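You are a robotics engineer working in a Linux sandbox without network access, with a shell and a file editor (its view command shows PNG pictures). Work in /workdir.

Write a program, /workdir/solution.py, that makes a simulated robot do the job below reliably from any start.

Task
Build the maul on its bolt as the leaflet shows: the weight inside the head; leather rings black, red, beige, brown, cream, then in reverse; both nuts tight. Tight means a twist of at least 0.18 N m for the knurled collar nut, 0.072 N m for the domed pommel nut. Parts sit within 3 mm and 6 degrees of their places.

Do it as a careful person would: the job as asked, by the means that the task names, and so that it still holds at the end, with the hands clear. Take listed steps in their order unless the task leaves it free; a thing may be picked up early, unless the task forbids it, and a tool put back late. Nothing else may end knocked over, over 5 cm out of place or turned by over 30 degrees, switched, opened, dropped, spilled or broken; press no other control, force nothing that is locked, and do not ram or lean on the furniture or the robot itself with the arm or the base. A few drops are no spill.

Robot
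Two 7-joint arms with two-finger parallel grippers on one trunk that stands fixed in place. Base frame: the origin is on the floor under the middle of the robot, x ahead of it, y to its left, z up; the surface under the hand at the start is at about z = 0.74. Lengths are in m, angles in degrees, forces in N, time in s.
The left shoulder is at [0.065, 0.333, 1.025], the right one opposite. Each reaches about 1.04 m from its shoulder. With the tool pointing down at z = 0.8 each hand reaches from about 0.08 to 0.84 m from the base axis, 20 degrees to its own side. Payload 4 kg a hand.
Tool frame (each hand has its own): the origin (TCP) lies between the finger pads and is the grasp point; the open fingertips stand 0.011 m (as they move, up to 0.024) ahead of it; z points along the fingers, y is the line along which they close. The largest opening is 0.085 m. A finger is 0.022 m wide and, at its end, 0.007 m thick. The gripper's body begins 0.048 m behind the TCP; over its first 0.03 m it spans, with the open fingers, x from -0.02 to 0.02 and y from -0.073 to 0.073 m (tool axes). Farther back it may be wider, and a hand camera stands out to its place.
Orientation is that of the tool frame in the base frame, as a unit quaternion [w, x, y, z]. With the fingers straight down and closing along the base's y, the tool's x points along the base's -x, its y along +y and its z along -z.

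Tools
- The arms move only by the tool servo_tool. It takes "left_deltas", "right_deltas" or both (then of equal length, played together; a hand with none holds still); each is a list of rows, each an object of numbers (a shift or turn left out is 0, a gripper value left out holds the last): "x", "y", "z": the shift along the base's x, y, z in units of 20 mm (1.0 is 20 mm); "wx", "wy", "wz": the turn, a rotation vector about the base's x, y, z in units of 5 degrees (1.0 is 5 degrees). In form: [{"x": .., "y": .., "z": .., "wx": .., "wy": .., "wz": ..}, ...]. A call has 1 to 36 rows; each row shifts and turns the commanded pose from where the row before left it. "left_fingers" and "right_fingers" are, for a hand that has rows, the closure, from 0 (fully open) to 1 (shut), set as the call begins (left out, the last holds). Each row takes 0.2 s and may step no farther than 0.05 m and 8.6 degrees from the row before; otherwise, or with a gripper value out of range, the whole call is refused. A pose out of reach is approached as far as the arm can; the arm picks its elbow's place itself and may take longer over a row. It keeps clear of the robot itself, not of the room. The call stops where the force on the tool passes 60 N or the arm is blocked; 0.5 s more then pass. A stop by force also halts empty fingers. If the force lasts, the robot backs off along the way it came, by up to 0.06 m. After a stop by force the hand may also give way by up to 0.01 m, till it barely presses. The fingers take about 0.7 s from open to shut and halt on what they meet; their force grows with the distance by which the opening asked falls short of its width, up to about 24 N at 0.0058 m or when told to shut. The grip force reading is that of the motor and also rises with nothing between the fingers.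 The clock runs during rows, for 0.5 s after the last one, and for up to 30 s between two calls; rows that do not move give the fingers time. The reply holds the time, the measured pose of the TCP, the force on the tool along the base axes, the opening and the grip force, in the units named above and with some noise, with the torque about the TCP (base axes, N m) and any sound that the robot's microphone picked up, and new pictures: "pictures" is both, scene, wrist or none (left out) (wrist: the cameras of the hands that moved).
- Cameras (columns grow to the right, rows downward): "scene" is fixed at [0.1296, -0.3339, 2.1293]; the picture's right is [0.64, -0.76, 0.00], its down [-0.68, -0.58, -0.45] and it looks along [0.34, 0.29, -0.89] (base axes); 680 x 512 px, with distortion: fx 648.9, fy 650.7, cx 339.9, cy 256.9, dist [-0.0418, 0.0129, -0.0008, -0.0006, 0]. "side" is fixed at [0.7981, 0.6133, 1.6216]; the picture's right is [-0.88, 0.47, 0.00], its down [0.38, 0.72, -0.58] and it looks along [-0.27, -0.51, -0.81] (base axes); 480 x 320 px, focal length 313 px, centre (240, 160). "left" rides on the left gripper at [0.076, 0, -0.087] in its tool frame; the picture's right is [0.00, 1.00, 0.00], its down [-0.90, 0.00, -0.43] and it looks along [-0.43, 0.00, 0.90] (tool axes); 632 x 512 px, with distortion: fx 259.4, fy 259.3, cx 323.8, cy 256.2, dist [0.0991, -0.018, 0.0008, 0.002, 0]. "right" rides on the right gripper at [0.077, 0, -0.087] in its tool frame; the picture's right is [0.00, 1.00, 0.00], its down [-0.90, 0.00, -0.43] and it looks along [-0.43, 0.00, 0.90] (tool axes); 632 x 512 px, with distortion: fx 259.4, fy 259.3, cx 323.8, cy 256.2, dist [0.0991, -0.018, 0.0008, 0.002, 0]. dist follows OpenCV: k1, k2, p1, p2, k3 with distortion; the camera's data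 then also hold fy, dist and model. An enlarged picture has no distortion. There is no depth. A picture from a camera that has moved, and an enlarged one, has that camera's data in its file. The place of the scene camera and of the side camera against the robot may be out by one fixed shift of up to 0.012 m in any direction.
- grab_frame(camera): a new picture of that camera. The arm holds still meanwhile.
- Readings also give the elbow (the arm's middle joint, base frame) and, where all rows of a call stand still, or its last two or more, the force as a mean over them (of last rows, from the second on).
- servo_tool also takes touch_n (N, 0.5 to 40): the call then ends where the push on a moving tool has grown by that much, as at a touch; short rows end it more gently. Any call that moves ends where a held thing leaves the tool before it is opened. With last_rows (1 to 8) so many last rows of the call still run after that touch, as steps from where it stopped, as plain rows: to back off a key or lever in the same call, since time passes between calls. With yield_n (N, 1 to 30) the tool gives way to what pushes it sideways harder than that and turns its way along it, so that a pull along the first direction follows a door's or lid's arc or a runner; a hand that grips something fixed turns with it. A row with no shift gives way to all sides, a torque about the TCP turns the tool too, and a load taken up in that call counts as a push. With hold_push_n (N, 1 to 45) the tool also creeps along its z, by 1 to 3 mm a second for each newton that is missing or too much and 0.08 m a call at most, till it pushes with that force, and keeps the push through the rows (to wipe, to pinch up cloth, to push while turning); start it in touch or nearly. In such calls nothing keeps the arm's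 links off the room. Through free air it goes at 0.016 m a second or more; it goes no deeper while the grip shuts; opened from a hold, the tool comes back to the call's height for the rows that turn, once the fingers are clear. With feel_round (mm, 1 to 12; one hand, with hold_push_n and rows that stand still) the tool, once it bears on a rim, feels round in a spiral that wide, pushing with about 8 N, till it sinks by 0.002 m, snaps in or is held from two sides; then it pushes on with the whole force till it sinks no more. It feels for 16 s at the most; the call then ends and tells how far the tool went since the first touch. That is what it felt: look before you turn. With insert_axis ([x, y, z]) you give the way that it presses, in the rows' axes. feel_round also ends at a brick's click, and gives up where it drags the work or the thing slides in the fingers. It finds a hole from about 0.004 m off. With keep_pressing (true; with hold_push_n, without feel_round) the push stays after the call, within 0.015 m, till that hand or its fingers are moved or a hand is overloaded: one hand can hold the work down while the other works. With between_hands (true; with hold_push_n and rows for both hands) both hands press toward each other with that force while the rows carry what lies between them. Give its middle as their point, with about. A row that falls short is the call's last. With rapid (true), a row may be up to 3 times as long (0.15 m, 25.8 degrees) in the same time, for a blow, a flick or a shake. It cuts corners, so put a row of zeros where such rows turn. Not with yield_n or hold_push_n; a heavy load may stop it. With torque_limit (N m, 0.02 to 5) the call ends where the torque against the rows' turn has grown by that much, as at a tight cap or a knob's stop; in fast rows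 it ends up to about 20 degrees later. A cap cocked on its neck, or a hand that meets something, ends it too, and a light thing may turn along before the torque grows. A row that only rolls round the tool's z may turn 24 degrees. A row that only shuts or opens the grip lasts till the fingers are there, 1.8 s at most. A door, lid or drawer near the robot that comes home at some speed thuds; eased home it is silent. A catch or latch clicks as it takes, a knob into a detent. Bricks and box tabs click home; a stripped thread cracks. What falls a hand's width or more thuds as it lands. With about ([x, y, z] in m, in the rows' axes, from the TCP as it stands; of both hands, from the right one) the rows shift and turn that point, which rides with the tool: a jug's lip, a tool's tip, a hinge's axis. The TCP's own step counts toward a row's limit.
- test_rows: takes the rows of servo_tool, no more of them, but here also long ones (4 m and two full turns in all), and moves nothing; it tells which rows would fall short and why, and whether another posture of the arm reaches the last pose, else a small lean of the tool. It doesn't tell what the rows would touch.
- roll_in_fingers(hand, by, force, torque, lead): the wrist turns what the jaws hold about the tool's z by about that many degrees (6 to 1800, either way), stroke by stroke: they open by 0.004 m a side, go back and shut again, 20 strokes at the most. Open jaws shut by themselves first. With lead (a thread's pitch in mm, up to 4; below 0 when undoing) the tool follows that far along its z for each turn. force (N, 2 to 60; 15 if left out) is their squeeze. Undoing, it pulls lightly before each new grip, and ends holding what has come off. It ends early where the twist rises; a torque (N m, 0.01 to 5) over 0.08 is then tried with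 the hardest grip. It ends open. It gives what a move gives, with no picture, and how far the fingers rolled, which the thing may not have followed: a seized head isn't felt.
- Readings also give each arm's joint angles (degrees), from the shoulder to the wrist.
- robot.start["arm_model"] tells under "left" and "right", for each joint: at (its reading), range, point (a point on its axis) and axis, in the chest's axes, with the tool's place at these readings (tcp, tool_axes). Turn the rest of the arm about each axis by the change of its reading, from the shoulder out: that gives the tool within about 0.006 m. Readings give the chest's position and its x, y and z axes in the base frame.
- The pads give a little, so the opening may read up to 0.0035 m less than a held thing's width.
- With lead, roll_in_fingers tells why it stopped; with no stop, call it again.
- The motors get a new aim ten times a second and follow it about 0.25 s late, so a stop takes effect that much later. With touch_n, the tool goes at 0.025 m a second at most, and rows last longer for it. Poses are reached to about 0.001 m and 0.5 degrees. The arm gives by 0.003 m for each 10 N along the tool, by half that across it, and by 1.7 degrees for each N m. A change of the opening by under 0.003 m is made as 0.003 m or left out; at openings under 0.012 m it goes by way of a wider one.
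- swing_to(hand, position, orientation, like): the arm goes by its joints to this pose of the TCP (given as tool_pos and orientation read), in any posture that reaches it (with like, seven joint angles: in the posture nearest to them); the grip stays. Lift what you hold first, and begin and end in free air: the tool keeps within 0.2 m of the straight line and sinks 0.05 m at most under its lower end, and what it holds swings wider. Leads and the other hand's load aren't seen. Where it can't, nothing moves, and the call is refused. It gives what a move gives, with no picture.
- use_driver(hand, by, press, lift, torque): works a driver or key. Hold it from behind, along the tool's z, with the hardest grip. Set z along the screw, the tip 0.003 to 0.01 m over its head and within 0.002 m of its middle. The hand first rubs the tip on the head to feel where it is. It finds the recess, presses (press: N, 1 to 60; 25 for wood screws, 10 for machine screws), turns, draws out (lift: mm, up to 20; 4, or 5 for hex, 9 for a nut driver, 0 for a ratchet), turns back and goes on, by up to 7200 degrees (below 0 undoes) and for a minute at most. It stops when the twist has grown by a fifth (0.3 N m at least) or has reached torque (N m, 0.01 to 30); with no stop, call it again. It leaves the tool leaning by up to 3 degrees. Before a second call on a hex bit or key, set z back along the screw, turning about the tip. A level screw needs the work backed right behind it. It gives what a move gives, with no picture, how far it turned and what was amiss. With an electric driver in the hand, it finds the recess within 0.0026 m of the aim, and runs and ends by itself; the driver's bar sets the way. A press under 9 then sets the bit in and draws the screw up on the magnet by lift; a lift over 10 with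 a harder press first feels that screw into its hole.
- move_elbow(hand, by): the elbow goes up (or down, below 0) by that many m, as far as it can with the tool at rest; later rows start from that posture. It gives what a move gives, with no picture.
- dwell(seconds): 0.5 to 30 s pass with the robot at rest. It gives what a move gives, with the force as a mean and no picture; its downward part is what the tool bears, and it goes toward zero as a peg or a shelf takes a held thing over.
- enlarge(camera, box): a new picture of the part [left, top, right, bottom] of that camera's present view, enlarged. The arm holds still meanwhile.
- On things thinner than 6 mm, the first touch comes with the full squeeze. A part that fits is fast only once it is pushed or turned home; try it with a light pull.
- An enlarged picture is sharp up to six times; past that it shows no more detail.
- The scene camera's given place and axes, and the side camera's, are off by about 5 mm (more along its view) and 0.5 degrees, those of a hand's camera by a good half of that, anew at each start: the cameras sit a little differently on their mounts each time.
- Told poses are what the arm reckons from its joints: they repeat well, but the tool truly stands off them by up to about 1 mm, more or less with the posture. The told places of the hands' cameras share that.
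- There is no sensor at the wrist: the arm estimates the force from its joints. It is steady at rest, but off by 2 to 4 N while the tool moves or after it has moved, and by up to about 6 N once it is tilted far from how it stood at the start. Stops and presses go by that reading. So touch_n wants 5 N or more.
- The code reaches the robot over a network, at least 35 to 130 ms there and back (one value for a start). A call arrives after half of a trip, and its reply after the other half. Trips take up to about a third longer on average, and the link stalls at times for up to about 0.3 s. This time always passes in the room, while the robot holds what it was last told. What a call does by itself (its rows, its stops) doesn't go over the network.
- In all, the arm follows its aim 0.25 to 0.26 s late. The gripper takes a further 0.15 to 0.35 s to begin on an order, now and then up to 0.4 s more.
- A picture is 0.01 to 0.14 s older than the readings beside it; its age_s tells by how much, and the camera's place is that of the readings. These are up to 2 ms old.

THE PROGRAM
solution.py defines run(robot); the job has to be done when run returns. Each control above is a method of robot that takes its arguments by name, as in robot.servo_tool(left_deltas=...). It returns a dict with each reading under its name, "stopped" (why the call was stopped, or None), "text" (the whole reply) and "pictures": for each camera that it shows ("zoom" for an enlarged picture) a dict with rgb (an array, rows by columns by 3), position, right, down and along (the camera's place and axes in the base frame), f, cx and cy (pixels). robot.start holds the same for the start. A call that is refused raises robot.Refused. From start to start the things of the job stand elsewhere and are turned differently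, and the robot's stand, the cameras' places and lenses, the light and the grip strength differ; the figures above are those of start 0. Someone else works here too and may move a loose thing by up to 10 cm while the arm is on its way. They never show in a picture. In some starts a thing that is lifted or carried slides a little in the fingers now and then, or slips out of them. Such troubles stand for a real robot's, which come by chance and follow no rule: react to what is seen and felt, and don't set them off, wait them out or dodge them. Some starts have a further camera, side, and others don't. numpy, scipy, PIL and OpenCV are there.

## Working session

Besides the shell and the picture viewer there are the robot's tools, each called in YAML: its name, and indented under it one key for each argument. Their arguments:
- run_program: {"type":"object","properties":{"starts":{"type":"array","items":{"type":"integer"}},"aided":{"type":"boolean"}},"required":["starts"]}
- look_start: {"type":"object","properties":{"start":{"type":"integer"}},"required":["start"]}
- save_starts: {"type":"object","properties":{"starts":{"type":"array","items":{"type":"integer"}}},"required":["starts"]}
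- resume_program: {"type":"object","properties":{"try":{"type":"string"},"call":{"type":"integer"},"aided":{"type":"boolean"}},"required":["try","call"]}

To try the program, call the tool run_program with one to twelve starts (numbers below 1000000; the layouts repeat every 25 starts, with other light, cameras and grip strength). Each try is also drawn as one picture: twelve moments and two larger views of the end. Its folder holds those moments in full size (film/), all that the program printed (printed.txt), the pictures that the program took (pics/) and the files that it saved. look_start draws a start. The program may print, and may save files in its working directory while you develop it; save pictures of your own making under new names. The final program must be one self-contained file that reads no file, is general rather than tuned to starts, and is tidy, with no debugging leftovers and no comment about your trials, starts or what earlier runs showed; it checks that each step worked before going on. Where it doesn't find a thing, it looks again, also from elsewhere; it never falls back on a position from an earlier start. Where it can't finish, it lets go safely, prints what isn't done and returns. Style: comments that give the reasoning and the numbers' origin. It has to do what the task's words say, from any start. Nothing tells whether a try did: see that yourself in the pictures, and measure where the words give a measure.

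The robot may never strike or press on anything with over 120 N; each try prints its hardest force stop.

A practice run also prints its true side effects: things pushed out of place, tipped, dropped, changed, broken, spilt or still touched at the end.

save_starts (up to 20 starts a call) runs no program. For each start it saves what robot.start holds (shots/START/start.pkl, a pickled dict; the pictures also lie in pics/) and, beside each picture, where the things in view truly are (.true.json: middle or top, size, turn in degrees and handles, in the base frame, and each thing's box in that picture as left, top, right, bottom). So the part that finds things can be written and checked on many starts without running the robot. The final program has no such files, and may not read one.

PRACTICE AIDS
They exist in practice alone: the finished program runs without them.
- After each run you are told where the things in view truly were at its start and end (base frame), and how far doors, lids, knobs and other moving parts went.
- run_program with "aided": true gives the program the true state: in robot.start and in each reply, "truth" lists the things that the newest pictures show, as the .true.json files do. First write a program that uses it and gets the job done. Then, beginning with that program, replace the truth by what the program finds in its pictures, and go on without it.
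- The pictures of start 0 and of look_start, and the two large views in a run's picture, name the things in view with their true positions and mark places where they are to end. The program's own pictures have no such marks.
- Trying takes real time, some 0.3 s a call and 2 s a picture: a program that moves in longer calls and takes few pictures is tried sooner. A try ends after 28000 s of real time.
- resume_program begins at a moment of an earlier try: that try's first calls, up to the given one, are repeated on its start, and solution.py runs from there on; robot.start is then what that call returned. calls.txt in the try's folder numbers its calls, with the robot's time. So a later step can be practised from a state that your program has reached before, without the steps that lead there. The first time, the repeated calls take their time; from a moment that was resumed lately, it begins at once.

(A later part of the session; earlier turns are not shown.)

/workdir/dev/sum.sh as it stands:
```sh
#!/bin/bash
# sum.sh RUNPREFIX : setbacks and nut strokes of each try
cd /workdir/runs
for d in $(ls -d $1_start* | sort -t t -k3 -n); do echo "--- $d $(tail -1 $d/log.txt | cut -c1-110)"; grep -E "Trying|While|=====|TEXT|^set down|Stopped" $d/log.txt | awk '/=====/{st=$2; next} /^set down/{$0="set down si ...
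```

run_program:
  starts: [13002,13115,13209,13310,13419,13520,13624,13701,13806,13916,14012,14123]

```text
start 13002: the program ran to its end; ended at 1638 s after 932 calls; force stops 0; side effects: none; picture: runs/054_start13002/film.png
truly, at the start (base frame, m): brass head plate middle [0.625, 0.258, 0.759], turned -87.0 degrees; nylon head middle [0.735, 0.265, 0.774], turned -121.0 degrees; brass head plate middle [0.718, 0.182, 0.759], turned -87.0 degrees; steel weight middle [0.568, 0.162, 0.774], turned 112.0 degrees; black leather ring middle [0.506, -0.467, 0.753], turned -18.0 degrees; red leather ring middle [0.495, 0.254, 0.753], turned 148.0 degrees; beige leather ring middle [0.663, -0.28, 0.753], turned -57.0 degrees; brown leather ring middle [0.604, 0.104, 0.753], turned 152.0 degrees; cream leather ring middle [0.599, -0.351, 0.753], turned -101.0 degrees; cream leather ring middle [0.488, 0.114, 0.75], turned -88.0 degrees; brown leather ring middle [0.37, -0.248, 0.745], turned -128.0 degrees; beige leather ring middle [0.73, -0.331, 0.753], turned 64.0 degrees; red leather ring middle [0.505, -0.236, 0.753], turned -143.0 degrees; black leather ring middle [0.444, 0.172, 0.745], turned 166.0 degrees; butt washer middle [0.62, -0.427, 0.758], turned -84.0 degrees; knurled collar nut middle [0.737, 0.067, 0.754], turned -4.0 degrees
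truly, at the end (base frame, m): brass head plate middle [0.625, -0.069, 0.825], turned -126.0 degrees; nylon head middle [0.625, -0.069, 0.796], turned -157.0 degrees; brass head plate middle [0.625, -0.07, 0.767], turned -130.0 degrees; steel weight middle [0.625, -0.069, 0.796], turned 93.0 degrees; black leather ring middle [0.625, -0.07, 0.934], turned -1.0 degrees; red leather ring middle [0.625, -0.069, 0.855], turned 67.0 degrees; beige leather ring middle [0.625, -0.07, 0.915], turned -10.0 degrees; brown leather ring middle [0.625, -0.07, 0.875], turned 122.0 degrees; cream leather ring middle [0.625, -0.07, 0.885], turned -89.0 degrees; cream leather ring middle [0.625, -0.07, 0.895], turned -11.0 degrees; brown leather ring middle [0.625, -0.07, 0.905], turned 150.0 degrees; beige leather ring middle [0.625, -0.07, 0.865], turned 78.0 degrees; red leather ring middle [0.625, -0.07, 0.924], turned -107.0 degrees; black leather ring middle [0.625, -0.069, 0.845], turned -158.0 degrees; butt washer middle [0.625, -0.07, 0.942], turned -78.0 degrees; knurled collar nut middle [0.625, -0.07, 0.834], turned -29.0 degrees
The maul is built and both nuts are tight.

start 13115: the program ran to its end; ended at 1537 s after 929 calls; force stops 0; side effects: none; picture: runs/054_start13115/film.png
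truly, at the start (base frame, m): brass head plate middle [0.675, 0.225, 0.759], turned -90.0 degrees; nylon head middle [0.824, 0.269, 0.771], turned 159.0 degrees; brass head plate middle [0.765, 0.145, 0.759], turned -90.0 degrees; steel weight middle [0.722, -0.015, 0.755], turned -176.0 degrees; black leather ring middle [0.416, -0.304, 0.745], turned -130.0 degrees; red leather ring middle [0.598, 0.032, 0.753], turned -101.0 degrees; beige leather ring middle [0.788, -0.296, 0.753], turned 89.0 degrees; brown leather ring middle [0.787, 0.054, 0.753], turned -91.0 degrees; cream leather ring middle [0.678, -0.427, 0.753], turned 144.0 degrees; cream leather ring middle [0.46, 0.085, 0.745], turned -175.0 degrees; brown leather ring middle [0.48, -0.258, 0.745], turned -31.0 degrees; beige leather ring middle [0.623, -0.279, 0.753], turned -30.0 degrees; red leather ring middle [0.408, -0.396, 0.745], turned 165.0 degrees; black leather ring middle [0.579, 0.139, 0.753], turned -118.0 degrees; butt washer middle [0.682, -0.484, 0.758], turned -90.0 degrees; knurled collar nut middle [0.646, 0.152, 0.754], turned -86.0 degrees
truly, at the end (base frame, m): brass head plate middle [0.675, -0.119, 0.825], turned -122.0 degrees; nylon head middle [0.675, -0.119, 0.796], turned 97.0 degrees; brass head plate middle [0.675, -0.12, 0.767], turned -116.0 degrees; steel weight middle [0.675, -0.12, 0.796], turned 41.0 degrees; black leather ring middle [0.675, -0.12, 0.934], turned 148.0 degrees; red leather ring middle [0.675, -0.12, 0.925], turned -141.0 degrees; beige leather ring middle [0.675, -0.12, 0.915], turned 89.0 degrees; brown leather ring middle [0.675, -0.12, 0.905], turned -120.0 degrees; cream leather ring middle [0.675, -0.12, 0.895], turned 159.0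 degrees; cream leather ring middle [0.675, -0.12, 0.885], turned 169.0 degrees; brown leather ring middle [0.675, -0.12, 0.875], turned -90.0 degrees; beige leather ring middle [0.675, -0.12, 0.865], turned -26.0 degrees; red leather ring middle [0.675, -0.12, 0.855], turned 112.0 degrees; black leather ring middle [0.675, -0.12, 0.845], turned -138.0 degrees; butt washer middle [0.675, -0.12, 0.942], turned -83.0 degrees; knurled collar nut middle [0.675, -0.12, 0.834], turned -109.0 degrees
The maul is built and both nuts are tight.

start 13209: the program ran to its end; ended at 1784 s after 1055 calls; force stops 0; side effects: none; picture: runs/054_start13209/film.png
truly, at the start (base frame, m): brass head plate middle [0.625, 0.375, 0.759], turned -90.0 degrees; nylon head middle [0.746, 0.365, 0.774], turned 17.0 degrees; brass head plate middle [0.715, 0.295, 0.759], turned -90.0 degrees; steel weight middle [0.642, 0.187, 0.774], turned -85.0 degrees; black leather ring middle [0.5, -0.2, 0.753], turned 105.0 degrees; red leather ring middle [0.47, 0.307, 0.745], turned 24.0 degrees; beige leather ring middle [0.702, -0.328, 0.753], turned -7.0 degrees; brown leather ring middle [0.723, 0.162, 0.75], turned 158.0 degrees; cream leather ring middle [0.65, -0.203, 0.753], turned 92.0 degrees; cream leather ring middle [0.418, 0.18, 0.745], turned -170.0 degrees; brown leather ring middle [0.551, -0.314, 0.753], turned -107.0 degrees; beige leather ring middle [0.561, -0.157, 0.753], turned 146.0 degrees; red leather ring middle [0.445, -0.269, 0.745], turned -38.0 degrees; black leather ring middle [0.559, 0.411, 0.753], turned 83.0 degrees; butt washer middle [0.625, -0.315, 0.758], turned -90.0 degrees; knurled collar nut middle [0.617, 0.235,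 0.754], turned -73.0 degrees
truly, at the end (base frame, m): brass head plate middle [0.625, 0.031, 0.825], turned -128.0 degrees; nylon head middle [0.625, 0.031, 0.796], turned 179.0 degrees; brass head plate middle [0.625, 0.031, 0.767], turned -120.0 degrees; steel weight middle [0.625, 0.031, 0.796], turned -72.0 degrees; black leather ring middle [0.625, 0.03, 0.934], turned 45.0 degrees; red leather ring middle [0.625, 0.03, 0.855], turned 17.0 degrees; beige leather ring middle [0.625, 0.03, 0.865], turned 15.0 degrees; brown leather ring middle [0.625, 0.03, 0.905], turned 168.0 degrees; cream leather ring middle [0.625, 0.03, 0.885], turned 115.0 degrees; cream leather ring middle [0.625, 0.03, 0.895], turned 106.0 degrees; beige leather ring middle [0.625, 0.03, 0.915], turned 144.0 degrees; red leather ring middle [0.625, 0.03, 0.924], turned -54.0 degrees; black leather ring middle [0.625, 0.031, 0.845], turned 37.0 degrees; butt washer middle [0.625, 0.03, 0.942], turned -85.0 degrees; knurled collar nut middle [0.625, 0.03, 0.834], turned -103.0 degrees; domed pommel nut middle [0.625, 0.03, 0.954], turned 23.0 degrees
The maul is built and both nuts are tight.

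start 13310: the program ran to its end; ended at 1881 s after 1092 calls; force stops 0; side effects: none; picture: runs/054_start13310/film.png
truly, at the start (base frame, m): brass head plate middle [0.625, 0.275, 0.759], turned -90.0 degrees; nylon head middle [0.725, 0.302, 0.774], turned 6.0 degrees; brass head plate middle [0.715, 0.195, 0.759], turned -90.0 degrees; steel weight middle [0.66, 0.174, 0.774], turned 5.0 degrees; black leather ring middle [0.421, -0.3, 0.745], turned 135.0 degrees; red leather ring middle [0.405, 0.067, 0.745], turned 124.0 degrees; beige leather ring middle [0.769, -0.375, 0.75], turned 122.0 degrees; brown leather ring middle [0.733, 0.101, 0.753], turned 55.0 degrees; cream leather ring middle [0.726, -0.269, 0.753], turned -124.0 degrees; cream leather ring middle [0.558, 0.299, 0.753], turned -38.0 degrees; brown leather ring middle [0.511, -0.467, 0.751], turned 178.0 degrees; beige leather ring middle [0.597, -0.271, 0.753], turned 141.0 degrees; red leather ring middle [0.445, -0.415, 0.745], turned -111.0 degrees; black leather ring middle [0.48, 0.254, 0.75], turned 81.0 degrees; butt washer middle [0.625, -0.415, 0.758], turned -90.0 degrees; knurled collar nut middle [0.588, 0.195, 0.754], turned -34.0 degrees
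truly, at the end (base frame, m): brass head plate middle [0.625, -0.069, 0.825], turned -121.0 degrees; nylon head middle [0.625, -0.068, 0.796], turned -29.0 degrees; brass head plate middle [0.625, -0.069, 0.767], turned -139.0 degrees; steel weight middle [0.625, -0.069, 0.796], turned -13.0 degrees; black leather ring middle [0.625, -0.069, 0.845], turned 81.0 degrees; red leather ring middle [0.625, -0.07, 0.925], turned 170.0 degrees; beige leather ring middle [0.625, -0.07, 0.915], turned 29.0 degrees; brown leather ring middle [0.625, -0.07, 0.875], turned 44.0 degrees; cream leather ring middle [0.625, -0.07, 0.895], turned -111.0 degrees; cream leather ring middle [0.625, -0.07, 0.885], turned -81.0 degrees; brown leather ring middle [0.625, -0.069, 0.905], turned -85.0 degrees; beige leather ring middle [0.625, -0.07, 0.865], turned 149.0 degrees; red leather ring middle [0.625, -0.07, 0.855], turned -132.0 degrees; black leather ring middle [0.625, -0.07, 0.934], turned 174.0 degrees; butt washer middle [0.625, -0.07, 0.942], turned -75.0 degrees; knurled collar nut middle [0.625, -0.069, 0.834], turned -63.0 degrees
The maul is built and both nuts are tight.

start 13419: the program ran to its end; ended at 705 s after 450 calls; force stops 0; side effects: maul bolt tipped; picture: runs/054_start13419/film.png
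truly, at the start (base frame, m): brass head plate middle [0.635, 0.274, 0.759], turned -90.0 degrees; nylon head middle [0.775, 0.306, 0.772], turned 4.0 degrees; brass head plate middle [0.725, 0.194, 0.759], turned -90.0 degrees; steel weight middle [0.588, 0.12, 0.774], turned 110.0 degrees; black leather ring middle [0.501, -0.466, 0.751], turned 136.0 degrees; red leather ring middle [0.404, 0.246, 0.745], turned -76.0 degrees; beige leather ring middle [0.727, -0.212, 0.753], turned 53.0 degrees; brown leather ring middle [0.651, 0.098, 0.753], turned -68.0 degrees; cream leather ring middle [0.654, -0.307, 0.753], turned 52.0 degrees; cream leather ring middle [0.5, 0.322, 0.751], turned -125.0 degrees; brown leather ring middle [0.39, -0.24, 0.745], turned 164.0 degrees; beige leather ring middle [0.767, -0.456, 0.75], turned -80.0 degrees; red leather ring middle [0.491, -0.259, 0.753], turned 170.0 degrees; black leather ring middle [0.522, 0.25, 0.753], turned 96.0 degrees; butt washer middle [0.625, -0.415, 0.758], turned -90.0 degrees; knurled collar nut middle [0.636, 0.178, 0.754], turned 31.0 degrees
truly, at the end (base frame, m): brass head plate middle [0.544, 0.12, 0.772], turned -25.0 degrees; nylon head middle [0.556, 0.146, 0.774], turned 155.0 degrees; brass head plate middle [0.57, 0.177, 0.772], turned 156.0 degrees; steel weight middle [0.556, 0.148, 0.773], turned -25.0 degrees; black leather ring middle [0.501, -0.466, 0.751], turned 136.0 degrees; red leather ring middle [0.404, 0.246, 0.745], turned -76.0 degrees; beige leather ring middle [0.727, -0.212, 0.753], turned 53.0 degrees; brown leather ring middle [0.651, 0.098, 0.753], turned -68.0 degrees; cream leather ring middle [0.654, -0.307, 0.753], turned 52.0 degrees; cream leather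 ring middle [0.5, 0.322, 0.751], turned -125.0 degrees; brown leather ring middle [0.39, -0.24, 0.745], turned 164.0 degrees; beige leather ring middle [0.767, -0.456, 0.75], turned -80.0 degrees; red leather ring middle [0.491, -0.259, 0.753], turned 170.0 degrees; black leather ring middle [0.522, 0.25, 0.753], turned 96.0 degrees; butt washer middle [0.625, -0.415, 0.758], turned -90.0 degrees; knurled collar nut middle [0.54, 0.112, 0.772], turned -24.0 degrees
Stopped: no collar nut is to be found. Not done: collar nut, black ring, red ring, beige ring, brown ring, cream ring, cream ring, brown ring, beige r

start 13520: the program ran to its end; ended at 1665 s after 974 calls; force stops 0; side effects: none; picture: runs/054_start13520/film.png
truly, at the start (base frame, m): brass head plate middle [0.632, 0.208, 0.759], turned -92.0 degrees; nylon head middle [0.743, 0.26, 0.772], turned -62.0 degrees; brass head plate middle [0.72, 0.126, 0.759], turned -92.0 degrees; steel weight middle [0.697, 0.041, 0.774], turned -170.0 degrees; black leather ring middle [0.378, -0.332, 0.745], turned -14.0 degrees; red leather ring middle [0.391, 0.241, 0.745], turned -81.0 degrees; beige leather ring middle [0.685, -0.276, 0.753], turned -19.0 degrees; brown leather ring middle [0.605, 0.066, 0.753], turned 42.0 degrees; cream leather ring middle [0.596, -0.404, 0.753], turned 157.0 degrees; cream leather ring middle [0.421, 0.045, 0.745], turned 56.0 degrees; brown leather ring middle [0.35, -0.446, 0.745], turned 17.0 degrees; beige leather ring middle [0.68, -0.411, 0.753], turned 148.0 degrees; red leather ring middle [0.524, -0.291, 0.753], turned -31.0 degrees; black leather ring middle [0.527, 0.019, 0.753], turned 5.0 degrees; butt washer middle [0.625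, -0.465, 0.758], turned -90.0 degrees; knurled collar nut middle [0.568, 0.195, 0.754], turned 141.0 degrees
truly, at the end (base frame, m): brass head plate middle [0.625, -0.12, 0.767], turned -119.0 degrees; nylon head middle [0.624, -0.121, 0.796], turned 33.0 degrees; brass head plate middle [0.625, -0.121, 0.825], turned -118.0 degrees; steel weight middle [0.624, -0.12, 0.796], turned 173.0 degrees; black leather ring middle [0.624, -0.12, 0.845], turned -73.0 degrees; red leather ring middle [0.624, -0.12, 0.855], turned 177.0 degrees; beige leather ring middle [0.624, -0.12, 0.914], turned -24.0 degrees; brown leather ring middle [0.624, -0.12, 0.875], turned 18.0 degrees; cream leather ring middle [0.624, -0.12, 0.885], turned 173.0 degrees; cream leather ring middle [0.624, -0.12, 0.895], turned 122.0 degrees; brown leather ring middle [0.624, -0.12, 0.905], turned 117.0 degrees; beige leather ring middle [0.624, -0.12, 0.865], turned 165.0 degrees; red leather ring middle [0.624, -0.12, 0.924], turned 21.0 degrees; black leather ring middle [0.625, -0.12, 0.934], turned -18.0 degrees; butt washer middle [0.625, -0.12, 0.942], turned -86.0 degrees; knurled collar nut middle [0.625, -0.12, 0.834], turned 96.0 degrees
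The maul is built and both nuts are tight.

start 13624: the program ran to its end; ended at 1670 s after 951 calls; force stops 0; side effects: none; picture: runs/054_start13624/film.png
truly, at the start (base frame, m): brass head plate middle [0.625, 0.225, 0.759], turned -90.0 degrees; nylon head middle [0.771, 0.221, 0.772], turned 133.0 degrees; brass head plate middle [0.715, 0.145, 0.759], turned -90.0 degrees; steel weight middle [0.739, 0.058, 0.774], turned 122.0 degrees; black leather ring middle [0.55, -0.502, 0.753], turned 118.0 degrees; red leather ring middle [0.319, 0.215, 0.745], turned -4.0 degrees; beige leather ring middle [0.769, -0.437, 0.75], turned -51.0 degrees; brown leather ring middle [0.664, 0.027, 0.753], turned -34.0 degrees; cream leather ring middle [0.658, -0.31, 0.753], turned -53.0 degrees; cream leather ring middle [0.393, 0.04, 0.745], turned 136.0 degrees; brown leather ring middle [0.418, -0.33, 0.745], turned 56.0 degrees; beige leather ring middle [0.604, -0.393, 0.753], turned -92.0 degrees; red leather ring middle [0.364, -0.42, 0.745], turned -35.0 degrees; black leather ring middle [0.546, 0.24, 0.753], turned 101.0 degrees; butt washer middle [0.625, -0.465, 0.758], turned -90.0 degrees; knurled collar nut middle [0.631, 0.117, 0.754], turned 173.0 degrees
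truly, at the end (base frame, m): brass head plate middle [0.624, -0.12, 0.767], turned -122.0 degrees; nylon head middle [0.624, -0.121, 0.796], turned 100.0 degrees; brass head plate middle [0.625, -0.121, 0.825], turned -119.0 degrees; steel weight middle [0.624, -0.12, 0.796], turned 100.0 degrees; black leather ring middle [0.625, -0.12, 0.845], turned 152.0 degrees; red leather ring middle [0.625, -0.12, 0.855], turned -116.0 degrees; beige leather ring middle [0.625, -0.12, 0.915], turned -39.0 degrees; brown leather ring middle [0.625, -0.12, 0.875], turned -26.0 degrees; cream leather ring middle [0.624, -0.12, 0.885], turned -46.0 degrees; cream leather ring middle [0.624, -0.12, 0.895], turned -170.0 degrees; brown leather ring middle [0.624, -0.12, 0.905], turned -13.0 degrees; beige leather ring middle [0.624, -0.12, 0.865], turned -72.0 degrees; red leather ring middle [0.625, -0.12, 0.925], turned 50.0 degrees; black leather ring middle [0.625, -0.12, 0.934], turned 45.0 degrees; butt washer middle [0.625, -0.12, 0.942], turned -88.0 degrees; knurled collar nut middle [0.625, -0.12, 0.834], turned 148.0 degrees
The maul is built and both nuts are tight.

start 13701: the program ran to its end; ended at 1717 s after 982 calls; force stops 0; side effects: none; picture: runs/054_start13701/film.png
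truly, at the start (base frame, m): brass head plate middle [0.625, 0.375, 0.759], turned -90.0 degrees; nylon head middle [0.734, 0.385, 0.774], turned -5.0 degrees; brass head plate middle [0.715, 0.295, 0.759], turned -90.0 degrees; steel weight middle [0.726, 0.188, 0.774], turned -1.0 degrees; black leather ring middle [0.484, -0.122, 0.751], turned -131.0 degrees; red leather ring middle [0.457, 0.331, 0.745], turned -33.0 degrees; beige leather ring middle [0.659, -0.129, 0.753], turned -95.0 degrees; brown leather ring middle [0.652, 0.255, 0.753], turned -137.0 degrees; cream leather ring middle [0.646, -0.253, 0.753], turned -41.0 degrees; cream leather ring middle [0.537, 0.403, 0.753], turned -61.0 degrees; brown leather ring middle [0.492, -0.362, 0.751], turned 125.0 degrees; beige leather ring middle [0.619, -0.367, 0.751], turned -148.0 degrees; red leather ring middle [0.333, -0.101, 0.745], turned -67.0 degrees; black leather ring middle [0.375, 0.375, 0.745], turned -39.0 degrees; butt washer middle [0.625, -0.315, 0.758], turned -90.0 degrees; knurled collar nut middle [0.571, 0.171, 0.754], turned -89.0 degrees
truly, at the end (base frame, m): brass head plate middle [0.625, 0.029, 0.825], turned -125.0 degrees; nylon head middle [0.625, 0.029, 0.796], turned -40.0 degrees; brass head plate middle [0.625, 0.03, 0.767], turned -113.0 degrees; steel weight middle [0.625, 0.029, 0.796], turned -21.0 degrees; black leather ring middle [0.625, 0.03, 0.934], turned 96.0 degrees; red leather ring middle [0.625, 0.03, 0.855], turned 2.0 degrees; beige leather ring middle [0.625, 0.03, 0.915], turned -88.0 degrees; brown leather ring middle [0.625, 0.03, 0.875], turned -159.0 degrees; cream leather ring middle [0.625, 0.03, 0.895], turned -16.0 degrees; cream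 leather ring middle [0.625, 0.03, 0.885], turned -97.0 degrees; brown leather ring middle [0.625, 0.03, 0.905], turned -122.0 degrees; beige leather ring middle [0.625, 0.03, 0.865], turned -50.0 degrees; red leather ring middle [0.625, 0.03, 0.924], turned -162.0 degrees; black leather ring middle [0.625, 0.03, 0.845], turned -144.0 degrees; butt washer middle [0.625, 0.03, 0.942], turned -79.0 degrees; knurled collar nut middle [0.625, 0.03, 0.834], turned -117.0 degrees
The maul is built and both nuts are tight.

start 13806: the program ran to its end; ended at 1632 s after 958 calls; force stops 0; side effects: none; picture: runs/054_start13806/film.png
truly, at the start (base frame, m): brass head plate middle [0.625, 0.325, 0.759], turned -90.0 degrees; nylon head middle [0.715, 0.325, 0.774], turned -90.0 degrees; brass head plate middle [0.715, 0.245, 0.759], turned -90.0 degrees; steel weight middle [0.57, 0.155, 0.774], turned 65.0 degrees; black leather ring middle [0.412, -0.362, 0.745], turned 12.0 degrees; red leather ring middle [0.371, 0.161, 0.745], turned 148.0 degrees; beige leather ring middle [0.622, -0.181, 0.753], turned 38.0 degrees; brown leather ring middle [0.668, 0.122, 0.753], turned 146.0 degrees; cream leather ring middle [0.684, -0.321, 0.753], turned 71.0 degrees; cream leather ring middle [0.536, 0.281, 0.753], turned -135.0 degrees; brown leather ring middle [0.519, -0.308, 0.753], turned -102.0 degrees; beige leather ring middle [0.717, -0.384, 0.753], turned -121.0 degrees; red leather ring middle [0.541, -0.374, 0.753], turned -20.0 degrees; black leather ring middle [0.353, 0.272, 0.745], turned 118.0 degrees; butt washer middle [0.629, -0.362, 0.758], turned -89.0 degrees; knurled collar nut middle [0.583, 0.225, 0.754], turned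 -84.0 degrees
truly, at the end (base frame, m): brass head plate middle [0.625, -0.019, 0.825], turned -123.0 degrees; nylon head middle [0.625, -0.019, 0.796], turned -123.0 degrees; brass head plate middle [0.625, -0.02, 0.767], turned -132.0 degrees; steel weight middle [0.625, -0.019, 0.796], turned 48.0 degrees; black leather ring middle [0.625, -0.02, 0.934], turned -43.0 degrees; red leather ring middle [0.625, -0.02, 0.855], turned -142.0 degrees; beige leather ring middle [0.625, -0.02, 0.865], turned 66.0 degrees; brown leather ring middle [0.625, -0.02, 0.905], turned 137.0 degrees; cream leather ring middle [0.625, -0.02, 0.885], turned 137.0 degrees; cream leather ring middle [0.625, -0.02, 0.895], turned 149.0 degrees; brown leather ring middle [0.625, -0.02, 0.875], turned -3.0 degrees; beige leather ring middle [0.625, -0.019, 0.915], turned -95.0 degrees; red leather ring middle [0.625, -0.019, 0.925], turned 60.0 degrees; black leather ring middle [0.625, -0.019, 0.845], turned 171.0 degrees; butt washer middle [0.625, -0.02, 0.942], turned -68.0 degrees; knurled collar nut middle [0.625, -0.02, 0.834], turned -106.0 degrees
The maul is built and both nuts are tight.

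start 13916: the program ran to its end; ended at 1686 s after 938 calls; force stops 0; side effects: none; picture: runs/054_start13916/film.png
truly, at the start (base frame, m): brass head plate middle [0.633, 0.186, 0.759], turned -91.0 degrees; nylon head middle [0.708, 0.221, 0.774], turned -57.0 degrees; brass head plate middle [0.722, 0.105, 0.759], turned -91.0 degrees; steel weight middle [0.726, -0.01, 0.774], turned 39.0 degrees; black leather ring middle [0.454, -0.388, 0.745], turned -172.0 degrees; red leather ring middle [0.397, 0.149, 0.745], turned 74.0 degrees; beige leather ring middle [0.754, -0.458, 0.753], turned -142.0 degrees; brown leather ring middle [0.632, 0.051, 0.753], turned -23.0 degrees; cream leather ring middle [0.725, -0.398, 0.753], turned -123.0 degrees; cream leather ring middle [0.473, 0.089, 0.745], turned 3.0 degrees; brown leather ring middle [0.518, -0.335, 0.753], turned 146.0 degrees; beige leather ring middle [0.685, -0.456, 0.753], turned 57.0 degrees; red leather ring middle [0.393, -0.469, 0.745], turned -114.0 degrees; black leather ring middle [0.492, 0.021, 0.751], turned -106.0 degrees; butt washer middle [0.626, -0.508, 0.758], turned -92.0 degrees; knurled collar nut middle [0.57, 0.097, 0.754], turned 91.0 degrees
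truly, at the end (base frame, m): brass head plate middle [0.625, -0.169, 0.825], turned -128.0 degrees; nylon head middle [0.626, -0.169, 0.796], turned -94.0 degrees; brass head plate middle [0.625, -0.17, 0.767], turned -132.0 degrees; steel weight middle [0.625, -0.169, 0.796], turned 20.0 degrees; black leather ring middle [0.625, -0.169, 0.845], turned -93.0 degrees; red leather ring middle [0.625, -0.17, 0.925], turned -24.0 degrees; beige leather ring middle [0.625, -0.169, 0.865], turned -125.0 degrees; brown leather ring middle [0.625, -0.169, 0.875], turned -38.0 degrees; cream leather ring middle [0.625, -0.169, 0.895], turned -114.0 degrees; cream leather ring middle [0.625, -0.169, 0.885], turned -63.0 degrees; brown leather ring middle [0.625, -0.169, 0.905], turned 102.0 degrees; beige leather ring middle [0.625, -0.169, 0.915], turned 67.0 degrees; red leather ring middle [0.625, -0.169, 0.855], turned -159.0 degrees; black leather ring middle [0.625, -0.17, 0.934], turned -22.0 degrees; butt washer middle [0.625, -0.17, 0.942], turned -85.0 degrees; knurled collar nut middle [0.625, -0.17, 0.834], turned 64.0 degrees
The maul is built and both nuts are tight.

start 14012: the program ran to its end; ended at 1628 s after 954 calls; force stops 0; side effects: none; picture: runs/054_start14012/film.png
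truly, at the start (base frame, m): brass head plate middle [0.625, 0.325, 0.759], turned -90.0 degrees; nylon head middle [0.752, 0.377, 0.771], turned -2.0 degrees; brass head plate middle [0.715, 0.245, 0.759], turned -90.0 degrees; steel weight middle [0.708, 0.087, 0.755], turned 179.0 degrees; black leather ring middle [0.384, -0.277, 0.745], turned 93.0 degrees; red leather ring middle [0.522, 0.307, 0.753], turned -133.0 degrees; beige leather ring middle [0.703, -0.182, 0.753], turned 157.0 degrees; brown leather ring middle [0.638, 0.138, 0.753], turned 134.0 degrees; cream leather ring middle [0.648, -0.171, 0.753], turned 0.0 degrees; cream leather ring middle [0.449, 0.243, 0.745], turned -84.0 degrees; brown leather ring middle [0.479, -0.165, 0.75], turned 51.0 degrees; beige leather ring middle [0.567, -0.351, 0.753], turned -154.0 degrees; red leather ring middle [0.486, -0.244, 0.752], turned 67.0 degrees; black leather ring middle [0.493, 0.164, 0.753], turned 99.0 degrees; butt washer middle [0.625, -0.365, 0.758], turned -90.0 degrees; knurled collar nut middle [0.626, 0.266, 0.754], turned -116.0 degrees
truly, at the end (base frame, m): brass head plate middle [0.625, -0.02, 0.767], turned 161.0 degrees; nylon head middle [0.626, -0.019, 0.796], turned -88.0 degrees; brass head plate middle [0.625, -0.019, 0.825], turned -116.0 degrees; steel weight middle [0.626, -0.019, 0.796], turned 28.0 degrees; black leather ring middle [0.626, -0.019, 0.845], turned 38.0 degrees; red leather ring middle [0.626, -0.02, 0.855], turned 132.0 degrees; beige leather ring middle [0.626, -0.02, 0.914], turned 180.0 degrees; brown leather ring middle [0.626, -0.02, 0.875], turned 112.0 degrees; cream leather ring middle [0.625, -0.02, 0.885], turned 3.0 degrees; cream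 leather ring middle [0.626, -0.02, 0.895], turned 168.0 degrees; brown leather ring middle [0.626, -0.02, 0.905], turned -65.0 degrees; beige leather ring middle [0.625, -0.02, 0.865], turned 171.0 degrees; red leather ring middle [0.625, -0.02, 0.924], turned 110.0 degrees; black leather ring middle [0.625, -0.02, 0.934], turned 75.0 degrees; butt washer middle [0.625, -0.02, 0.942], turned -60.0 degrees; knurled collar nut middle [0.625, -0.02, 0.834], turned -173.0 degrees
The maul is built and both nuts are tight.

start 14123: the program ran to its end; ended at 1577 s after 954 calls; force stops 0; side effects: none; picture: runs/054_start14123/film.png
truly, at the start (base frame, m): brass head plate middle [0.675, 0.375, 0.759], turned -90.0 degrees; nylon head middle [0.765, 0.375, 0.774], turned -90.0 degrees; brass head plate middle [0.765, 0.295, 0.759], turned -90.0 degrees; steel weight middle [0.802, 0.198, 0.774], turned 53.0 degrees; black leather ring middle [0.551, -0.281, 0.753], turned 13.0 degrees; red leather ring middle [0.499, 0.17, 0.745], turned -68.0 degrees; beige leather ring middle [0.753, -0.181, 0.753], turned -57.0 degrees; brown leather ring middle [0.675, 0.215, 0.753], turned -90.0 degrees; cream leather ring middle [0.691, -0.247, 0.753], turned -117.0 degrees; cream leather ring middle [0.604, 0.181, 0.753], turned 129.0 degrees; brown leather ring middle [0.537, -0.196, 0.751], turned -114.0 degrees; beige leather ring middle [0.617, -0.359, 0.753], turned 91.0 degrees; red leather ring middle [0.484, -0.125, 0.745], turned -159.0 degrees; black leather ring middle [0.533, 0.354, 0.75], turned -113.0 degrees; butt washer middle [0.68, -0.324, 0.758], turned -89.0 degrees; knurled collar nut middle [0.626, 0.277, 0.754], turned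 -103.0 degrees
truly, at the end (base frame, m): brass head plate middle [0.675, 0.031, 0.825], turned -126.0 degrees; nylon head middle [0.675, 0.031, 0.796], turned -123.0 degrees; brass head plate middle [0.675, 0.031, 0.767], turned -131.0 degrees; steel weight middle [0.675, 0.031, 0.796], turned 33.0 degrees; black leather ring middle [0.675, 0.031, 0.845], turned 110.0 degrees; red leather ring middle [0.675, 0.03, 0.855], turned -21.0 degrees; beige leather ring middle [0.675, 0.03, 0.865], turned -45.0 degrees; brown leather ring middle [0.675, 0.03, 0.875], turned -101.0 degrees; cream leather ring middle [0.675, 0.03, 0.895], turned -104.0 degrees; cream leather ring middle [0.675, 0.03, 0.885], turned 109.0 degrees; brown leather ring middle [0.675, 0.03, 0.905], turned 127.0 degrees; beige leather ring middle [0.675, 0.03, 0.915], turned 113.0 degrees; red leather ring middle [0.675, 0.03, 0.924], turned -110.0 degrees; black leather ring middle [0.675, 0.03, 0.934], turned 150.0 degrees; butt washer middle [0.674, 0.03, 0.942], turned -78.0 degrees; knurled collar nut middle [0.675, 0.03, 0.834], turned -142.0 degrees
The maul is built and both nuts are tight.
```

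```bash
cd /workdir; dev/sum.sh 054
```

```text
--- 054_start13002 The maul is built and both nuts are tight.
| 2168/8 2181/13 2202/20 2211/9 2214/3 2247/2 | | 2066/25 2110/14 2144/4 2154/10 2155/1 2166/11 2169/2 
--- 054_start13115 The maul is built and both nuts are tight.
| 2094/11 2098/4 2131/2 2173/12 2180/6 2185/5 2187/2 2191/3 | | 1984/2 2019/5 2102/22 2107/4 2108/1 2113/4 2115/1 2117/2 
--- 054_start13209 The maul is built and both nuts are tight.
   1x 1: the steel weight slipped out of the fingers.
   1x 2: TEXT heard: thud
   1x 2: the nylon head slipped out of the fingers.
   1x 2: set down side False
   1x 6: set down side False
   1x 13: TEXT heard: thud
   1x 13: the red ring slipped out of the fingers.
| 2185/27 2191/6 2226/5 2257/1 2267/9 | | 2040/26 2107/7 2114/7 2116/1 2131/14 2142/11 2152/9 2177/25 
--- 054_start13310 The maul is built and both nuts are tight.
   1x 0: set down side False
   1x 0: TEXT heard: thud
   1x 0: the brass plate slipped out of the fingers.
   1x 7: TEXT heard: thud
   1x 7: the beige ring slipped out of the fingers.
   1x 11: TEXT heard: thud
   1x 11: the brown ring slipped out of the fingers.
   1x 11: set down side False
   1x 16: TEXT heard: thud
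   1x 16: the pommel nut slipped out of the fingers.
| 2112/13 2163/21 2168/4 2172/3 2192/19 2193/1 2214/21 | | 1926/4 1999/13 2003/3 2075/12 2095/20 2101/6 2105/4 2109/3 2110/0 2118/8 2122/4 2123/0 
--- 054_start13419 Stopped: no collar nut is to be found. Not done: collar nut, black ring, red ring, beige ring, brown ring, cre
   1x 3: TEXT heard: thud
   1x 3: the brass plate slipped out of the fingers.
   1x 4: set down side True
   1x 4: Stopped: no collar nut is to be found. Not done: collar nut, black ring, red ring, beige ring, brown ring, cream ring, cr
| 
--- 054_start13520 The maul is built and both nuts are tight.
   2x 2: the fingers met something beside the nylon head.
| 2063/24 2155/1 2157/2 2159/2 2164/5 2167/2 2175/8 2177/2 2185/7 | | 1939/18 2067/8 2135/8 2140/5 2142/2 2159/16 2160/0 2171/11 
--- 054_start13624 The maul is built and both nuts are tight.
   1x 2: the nylon head is no longer where it was.
| 2046/7 2144/8 2189/14 2193/3 2197/3 2203/6 | | 1949/29 2137/10 2139/2 2142/2 2152/9 2153/1 2156/3 
--- 054_start13701 The maul is built and both nuts are tight.
   1x 2: the nylon head has shifted in the fingers.
   1x 2: set down side False
   1x 12: the fingers shut to 0.0 mm on the beige ring.
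| 2072/2 2106/4 2155/19 2186/0 2188/1 2191/3 2196/5 | | 2107/5 2122/15 2124/2 2132/7 2132/0 2141/8 2142/1 
--- 054_start13806 The maul is built and both nuts are tight.
   1x 10: TEXT heard: thud
   1x 10: the cream ring slipped out of the fingers.
   1x 16: the fingers shut to 0.0 mm on the pommel nut.
| 2161/2 2165/4 2173/7 2207/3 | | 2050/7 2063/13 2096/3 2102/5 2107/5 2114/6 2130/15 2132/2 2146/13 
--- 054_start13916 The maul is built and both nuts are tight.
| 2167/8 2215/18 2227/11 2235/8 2248/12 2250/2 | | 2047/5 2112/5 2121/9 2124/2 2133/8 2137/4 2141/3 2143/1 
--- 054_start14012 The maul is built and both nuts are tight.
   1x 13: set down side False
| 2163/3 2164/1 2169/5 2171/1 2202/1 2204/1 | | 2075/2 2098/22 2124/25 2125/1 2142/17 2145/2 2146/1 2147/0 
--- 054_start14123 The maul is built and both nuts are tight.
   1x 14: set down side False
| 2043/20 2080/6 2089/8 2147/27 2156/9 2164/7 2169/5 2170/0 2172/1 2177/4 2179/2 | | 2037/25 2102/5 2117/14 2120/3 2125/4 2126/0 2128/2 2129/0 2135/5 
```

```bash
cd /workdir/runs/054_start13419; awk '/===== 3/{p=1} p' log.txt | cut -c1-190 | head -70
```

```text
===== 3 brass plate 220.7 41.7
checkpoint 3 step t 220.7
identify brass plate [638.1 273.7 759.1] 0 0.74  colour [31.6 20.4 -0.5]
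closer [637.2 273.6 759.4] 0 0.844 
closer [637.4 273.8 759.5] 0 0.923 
  foot 756.1 756.0
final [637.4 273.8 759.5] 0 0.923 
grasp left az 0 lean 50 roll 6.94e-18 overhang 4
in hand [-2.7 0.1 -0.8] 50.2 0.899 w 0.0476 
left STOP stopped (left hand): the held thing left the tool; the commanded pose is now the measured one [0.640 0.225 1.053] [2.4 -8.0 0.3]
TEXT heard: thud
Trying again: the brass plate slipped out of the fingers.
identify brass plate [641.5 247.0 756.7] 12.8 0.763  colour [20.4 23.5 -37.2]
closer [639.9 245.1 756.0] 11.9 0.828 
closer [639.9 245.5 755.7] 10.5 0.867 
  foot 749.5 748.0
final [639.9 245.5 755.7] 10.4 0.858 
grasp left az -80.4 lean 50 roll 1.41e-17 overhang 4
in hand [-0.8 -0.0 -0.5] 51.4 0.897 w 0.0476 
line up [0.0 0.0 -0.2] 52.1 0.808 tip [0.0 -0.0 0.0] 0.787
  lowered 953.5 short 0 F [1.7 -0.8 -1.0] 
  lowered 846.0 short 0 F [1.7 -1.3 -0.1] 
  lowered 838.0 short 0 F [0.3 -1.1 1.4] 
  lowered 829.3 short 0 F [-0.8 -0.1 -1.7] 
on bolt [-0.7 0.0 -0.1] 0.597 
===== 4 collar nut 303.0 41.7
checkpoint 4 step t 303.0
identify collar nut [684.9 -367.6 753.9] 0 0.272  colour [-28.6 41.1 -58.6]
identify collar nut [501.9 323.0 759.7] 23.0 0.261  colour [37.3 20.1 9.0]
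identify collar nut [629.2 270.3 764.0] 89.0 0.296  colour [13.3 30.7 -10.6]
identify collar nut [638.8 177.7 756.7] 7.47 0.822  colour [26.1 20.6 12.3]
closer [637.8 177.5 754.5] 0 0.86 
closer [637.8 177.3 754.6] 0 0.845 
  foot 748.2 748.0
final [637.8 177.3 754.6] 0 0.845 
grasp left az 0 lean 50 roll 0 overhang -1.5
in hand [-2.9 -0.1 -0.3] 50.0 0.88 w 0.0316 
line up [0.0 -0.0 -0.0] 49.9 0.882 tip [-0.2 0.0 0.0] 0.877
  lowered 956.5 short 0 F [0.1 -0.8 -1.6] 
  lowered 849.0 short 0 F [1.0 0.3 0.6] 
  lowered 845.0 short 0 F [1.2 -0.1 1.8] 
on bolt [-0.444 0.519 0.764] 0.633 
left STOP stopped in row 28 (left hand): the force on the tool changed by as much as was asked; the commanded pose now l [0.619 -0.065 0.993] [0.8 -2.9 -9.4]
set down at [0.542 0.110 0.764] lean 42 side True
left STOP stopped in row 8 (left hand): the force on the tool changed by as much as was asked; the commanded pose now li [0.533 0.091 0.779] [0.4 -0.1 0.5]
identify collar nut [544.2 110.4 764.2] 87.3 0.618  colour [-15.0 27.5 -25.5]
  rather black ring -0.0871 [-0.1 0.3 -0.3]
identify collar nut [684.9 -367.8 753.9] 0 0.258  colour [-27.4 39.1 -54.2]
identify collar nut [654.9 -308.5 760.4] 26.3 0.361  colour [29.8 18.9 10.9]
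identify collar nut [501.7 323.1 760.7] 29.9 0.27  colour [41.0 20.3 5.7]
identify collar nut [629.5 270.3 764.1] 88.5 0.287  colour [16.2 31.6 -10.5]
identify collar nut [728.8 -212.6 746.0] 0 0.302  colour [22.8 35.3 -14.6]
identify collar nut [767.2 -456.3 753.9] 0 0.303  colour [18.3 40.3 -20.2]
identify collar nut [734.1 187.6 764.3] 88.1 0.403  colour [9.4 34.5 -8.2]
identify collar nut [521.7 244.8 763.8] 49.1 0.236  colour [-73.8 20.1 16.3]
identify collar nut [624.8 -415.8 754.0] 0 0.167  colour [32.1 17.5 21.4]
identify collar nut [502.9 -464.2 750.8] 17.5 0.3  colour [-95.4 19.3 2.5]
identify collar nut [533.6 133.9 764.0] 88.5 0.229  colour [44.8 20.4 16.6]
identify collar nut [580.7 169.4 764.2] 84.0 0.393  colour [-13.4 24.3 6.7]
identify collar nut [506.7 31.0 756.7] 81.6 0.312  colour [19.6 18.2 13.8]
identify collar nut [518.8 70.5 756.3] 57.4 0.193  colour [13.0 17.0 15.9]
identify collar nut [516.4 50.6 756.0] 87.4 0.189  colour [21.1 18.6 13.9]
identify collar nut [391.2 -239.1 751.7] 23.0 0.438  colour [-48.0 57.3 -13.4]
identify collar nut [653.0 97.7 759.6] 25.5 0.384  colour [-51.2 58.0 -7.6]
identify collar nut [565.0 179.1 764.5] 59.1 0.207  colour [43.1 19.8 15.8]
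identify collar nut [543.4 111.3 764.1] 87.1 0.592  colour [10.8 28.0 -25.2]
  rather black ring -0.156 [0.1 0.3 -0.3]
identify collar nut [685.8 -368.0 753.8] 0 0.298  colour [-18.9 41.4 -58.4]
identify collar nut [631.2 281.0 764.2] 87.2 0.227  colour [14.1 29.8 -7.6]
identify collar nut [655.4 -307.7 760.7] 27.7 0.351  colour [34.2 22.3 4.0]
```

View /workdir/runs/054_start13419/film.png

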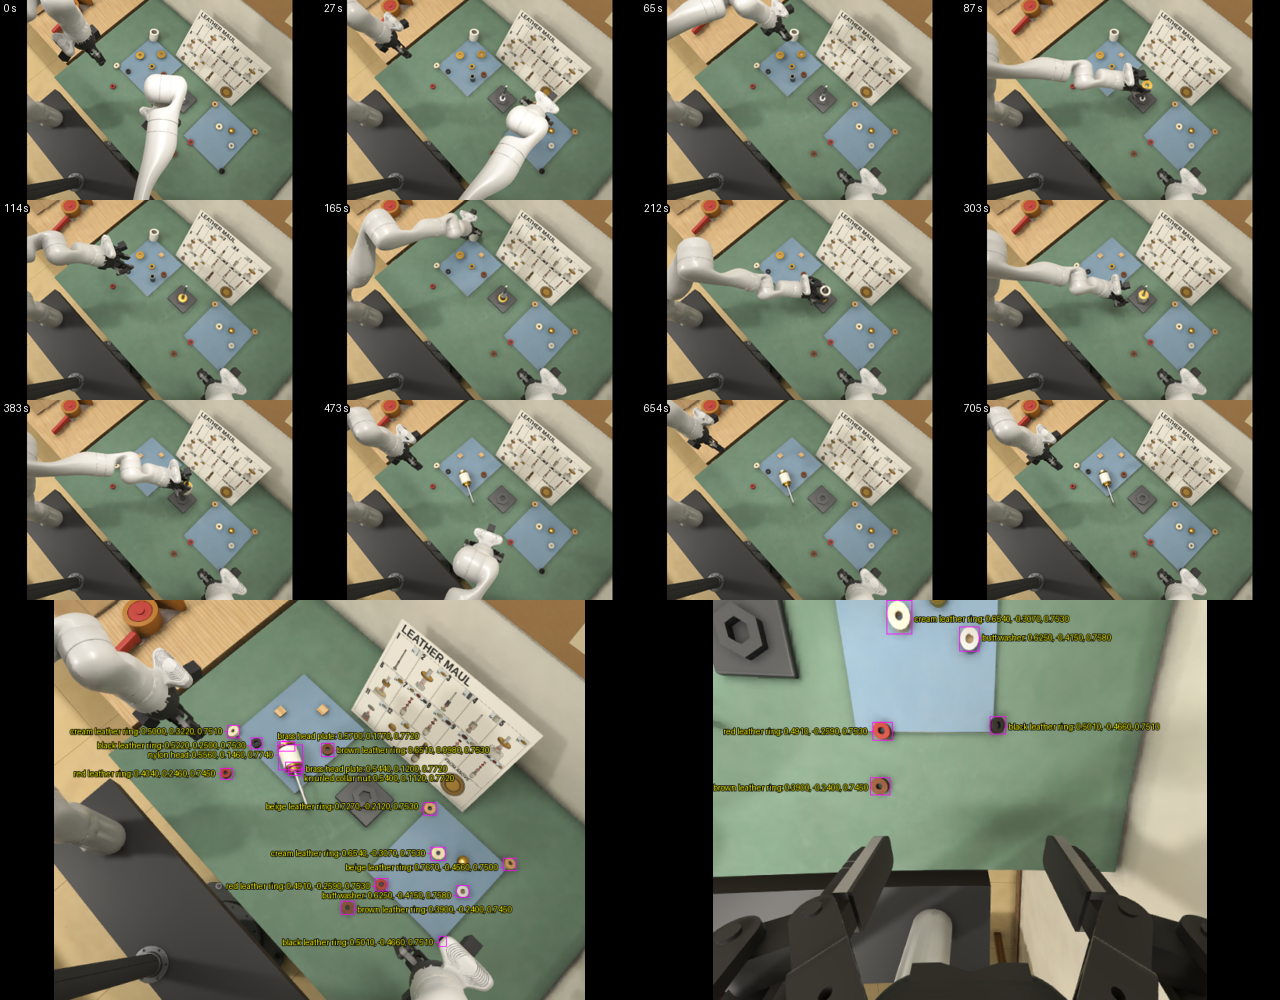

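```bash
cd /workdir/runs; for d in 04[3-6]_start* 05[14]_start*; do [ -f $d/log.txt ] && awk -v d=$d '/===== 4 /{p=1} /===== 5 /{p=0} p&&/^line up/{lu=$3" "$4" "$5" "$6} p&&/lowered 845/{lo=$4" "$6" "$7" "$8; w=1} p&&w&&/^on bolt/{print d, lu, "|", lo, "|", $3,$4,$5; w=0}' $d/log.txt; done | cut -c1-130; awk '$2>335 && $2<400' 054_start13419/calls.txt | tr '\n' ';'; ls 054_start13419/pics | grep png | sort -n | awk -F_ '$1>225 && $1<300' | tr '\n' ' '
```

```text
043_start0 [-0.0 -0.0 -0.1] 50.2 | 0 [-2.0 -0.1 3.5] | [-0.2 -0.6 12.1]
043_start11 [-0.0 0.0 -0.1] 49.7 | 0 [0.7 -0.1 4.0] | [0.3 0.7 13.4]
043_start13 [0.0 -0.0 -0.2] 49.6 | 0 [-1.7 2.0 2.7] | [-0.1 0.4 11.7]
043_start15 [0.1 0.0 -0.1] 50.1 | 0 [0.7 -1.7 1.1] | [-0.2 0.0 -0.1]
043_start15 [0.1 -0.0 -0.2] 49.9 | 0 [1.4 -2.0 0.9] | [-0.5 0.3 11.5]
043_start17 [0.0 0.0 -0.1] 50.1 | 0 [-2.6 0.4 4.1] | [-0.5 -0.0 12.2]
043_start2 [0.0 0.0 -0.2] 50.1 | 0 [0.2 0.6 -0.5] | [-0.6 -0.0 12.3]
043_start21 [-0.0 -0.0 0.0] 50.1 | 0 [-0.9 2.5 2.4] | [-0.4 -0.0 12.9]
043_start8 [-0.0 -0.0 0.1] 49.4 | 2.91 [0.9 1.3 -0.8] | [-1.0 -0.7 12.5]
044_start53 [0.0 0.0 -0.1] 50.1 | 0 [0.9 0.5 2.3] | [0.0 0.8 12.7]
044_start55 [0.0 0.0 0.0] 50.0 | 0 [-0.3 -0.8 1.3] | [-0.1 0.1 11.9]
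044_start59 [0.1 0.0 -0.2] 50.0 | 0 [0.6 -3.4 -0.7] | [-1.0 -0.6 11.0]
044_start60 [-0.0 -0.0 0.1] 50.0 | 0 [-0.7 3.2 0.5] | [-0.2 0.7 11.2]
044_start62 [0.0 0.0 -0.1] 49.3 | 0 [3.2 1.0 0.1] | [0.1 1.5 11.0]
044_start64 [0.0 0.0 -0.1] 50.5 | 0 [-0.2 2.6 1.4] | [-0.5 0.5 10.3]
044_start69 [0.0 0.0 0.1] 49.5 | 0 [-0.6 -1.7 3.4] | [-0.2 0.1 13.5]
044_start70 [0.0 0.0 -0.1] 49.6 | 0 [-2.0 -0.6 1.4] | [0.0 0.7 11.1]
044_start74 [0.0 -0.0 0.0] 50.2 | 0 [-0.8 2.2 2.9] | [0.0 0.5 11.9]
046_start51 [-0.0 0.0 0.1] 49.8 | 0 [1.1 -0.4 3.7] | [0.2 1.2 13.9]
046_start54 [0.0 0.0 -0.1] 49.6 | 0 [0.6 -3.9 0.4] | [-0.6 0.3 11.2]
046_start56 [0.0 0.0 -0.1] 50.1 | 0 [-3.4 0.1 -1.2] | [-0.4 0.0 11.6]
046_start57 [0.1 0.0 -0.1] 50.5 | 0 [0.7 2.4 1.6] | [-0.3 0.7 10.9]
046_start66 [0.1 -0.0 -0.2] 49.8 | 0 [0.2 2.4 1.2] | [-0.6 -0.2 12.9]
046_start72 [0.0 0.0 0.0] 50.0 | 0 [2.1 -1.1 0.9] | [-0.4 0.0 11.7]
046_start73 [0.0 0.0 -0.2] 50.2 | 0 [-1.0 -0.5 1.2] | [-0.3 0.6 11.2]
046_start89 [0.0 -0.0 -0.2] 50.5 | 0 [-1.4 2.4 1.6] | [-0.3 0.0 11.1]
046_start92 [0.0 0.0 -0.2] 50.0 | 0 [-0.4 0.1 -2.6] | [-0.8 0.4 11.0]
046_start93 [0.1 0.0 -0.1] 50.2 | 0 [0.7 -2.5 3.7] | [-0.5 -0.4 11.3]
051_start2477 [0.1 0.0 -0.2] 50.1 | 0 [-1.2 4.5 -2.1] | [0.0 0.8 11.3]
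051_start6215 [-0.0 0.0 -0.0] 49.9 | 0 [-3.8 -1.5 -0.1] | [-0.5 0.4 12.2]
054_start13002 [0.0 0.0 -0.2] 49.9 | 0 [-1.3 -2.7 -1.2] | [-0.7 0.7 11.5]
054_start13115 [0.0 0.0 -0.0] 49.6 | 0 [0.1 -0.9 1.2] | [-0.9 -0.8 12.7]
054_start13209 [0.0 -0.0 -0.1] 49.7 | 0 [-3.2 2.2 3.1] | [-0.6 -0.2 12.8]
054_start13310 [0.0 -0.0 -0.1] 50.4 | 0 [-0.8 0.7 0.2] | [-0.4 -0.1 10.9]
054_start13419 [0.0 -0.0 -0.0] 49.9 | 0 [1.2 -0.1 1.8] | [-0.444 0.519 0.764]
054_start13520 [0.1 -0.0 -0.2] 49.9 | 0 [0.1 3.3 2.7] | [0.1 -0.0 11.1]
054_start13624 [-0.0 -0.0 -0.0] 50.3 | 0 [0.8 -0.7 -2.0] | [-0.1 0.2 11.2]
054_start13701 [0.0 0.0 0.0] 50.4 | 0 [2.9 0.4 3.8] | [0.0 -0.0 12.3]
054_start13806 [0.1 0.0 -0.2] 50.0 | 0 [-2.5 -0.3 0.4] | [-0.3 -0.6 11.9]
054_start13916 [0.0 0.0 -0.2] 50.2 | 0 [-0.5 -3.5 1.7] | [-0.7 0.3 10.7]
054_start14012 [-0.0 0.0 -0.0] 50.0 | 0 [-1.6 -0.7 0.0] | [-0.5 0.3 12.4]
054_start14123 [-0.0 0.0 0.1] 49.9 | 0 [-1.9 -1.4 4.1] | [-0.2 0.9 11.5]
213 336.1 s servo_tool;214 337.6 s servo_tool;215 339.1 s servo_tool;216 339.2 s enlarge;217 341.9 s servo_tool;218 343.8 s swing_to;219 345.0 s servo_tool;220 345.7 s servo_tool;221 345.8 s enlarge;222 347.5 s servo_tool;223 349.1 s servo_tool;224 354.0 s servo_tool;225 355.2 s servo_tool;226 356.7 s servo_tool;227 357.9 s servo_tool;228 359.4 s servo_tool;229 363.4 s swing_to;230 365.9 s servo_tool;231 366.0 s enlarge;232 367.3 s servo_tool;233 369.4 s servo_tool;234 371.3 s swing_to;235 373.1 s servo_tool;236 374.4 s servo_tool;237 376.1 s servo_tool;238 382.7 s servo_tool;239 384.8 s servo_tool;240 391.1 s swing_to;241 393.4 s servo_tool;242 395.7 s servo_tool;243 396.8 s servo_tool;244 398.2 s servo_tool;229_right.png 230_zoom.png 234_left.png 235_zoom.png 236_zoom.png 239_left.png 240_zoom.png 244_zoom.png 246_zoom.png 252_zoom.png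 257_zoom.png 268_zoom.png 287_left.png 288_zoom.png 291_right.png 292_zoom.png 293_zoom.png 296_left.png 297_zoom.png 298_zoom.png 
```

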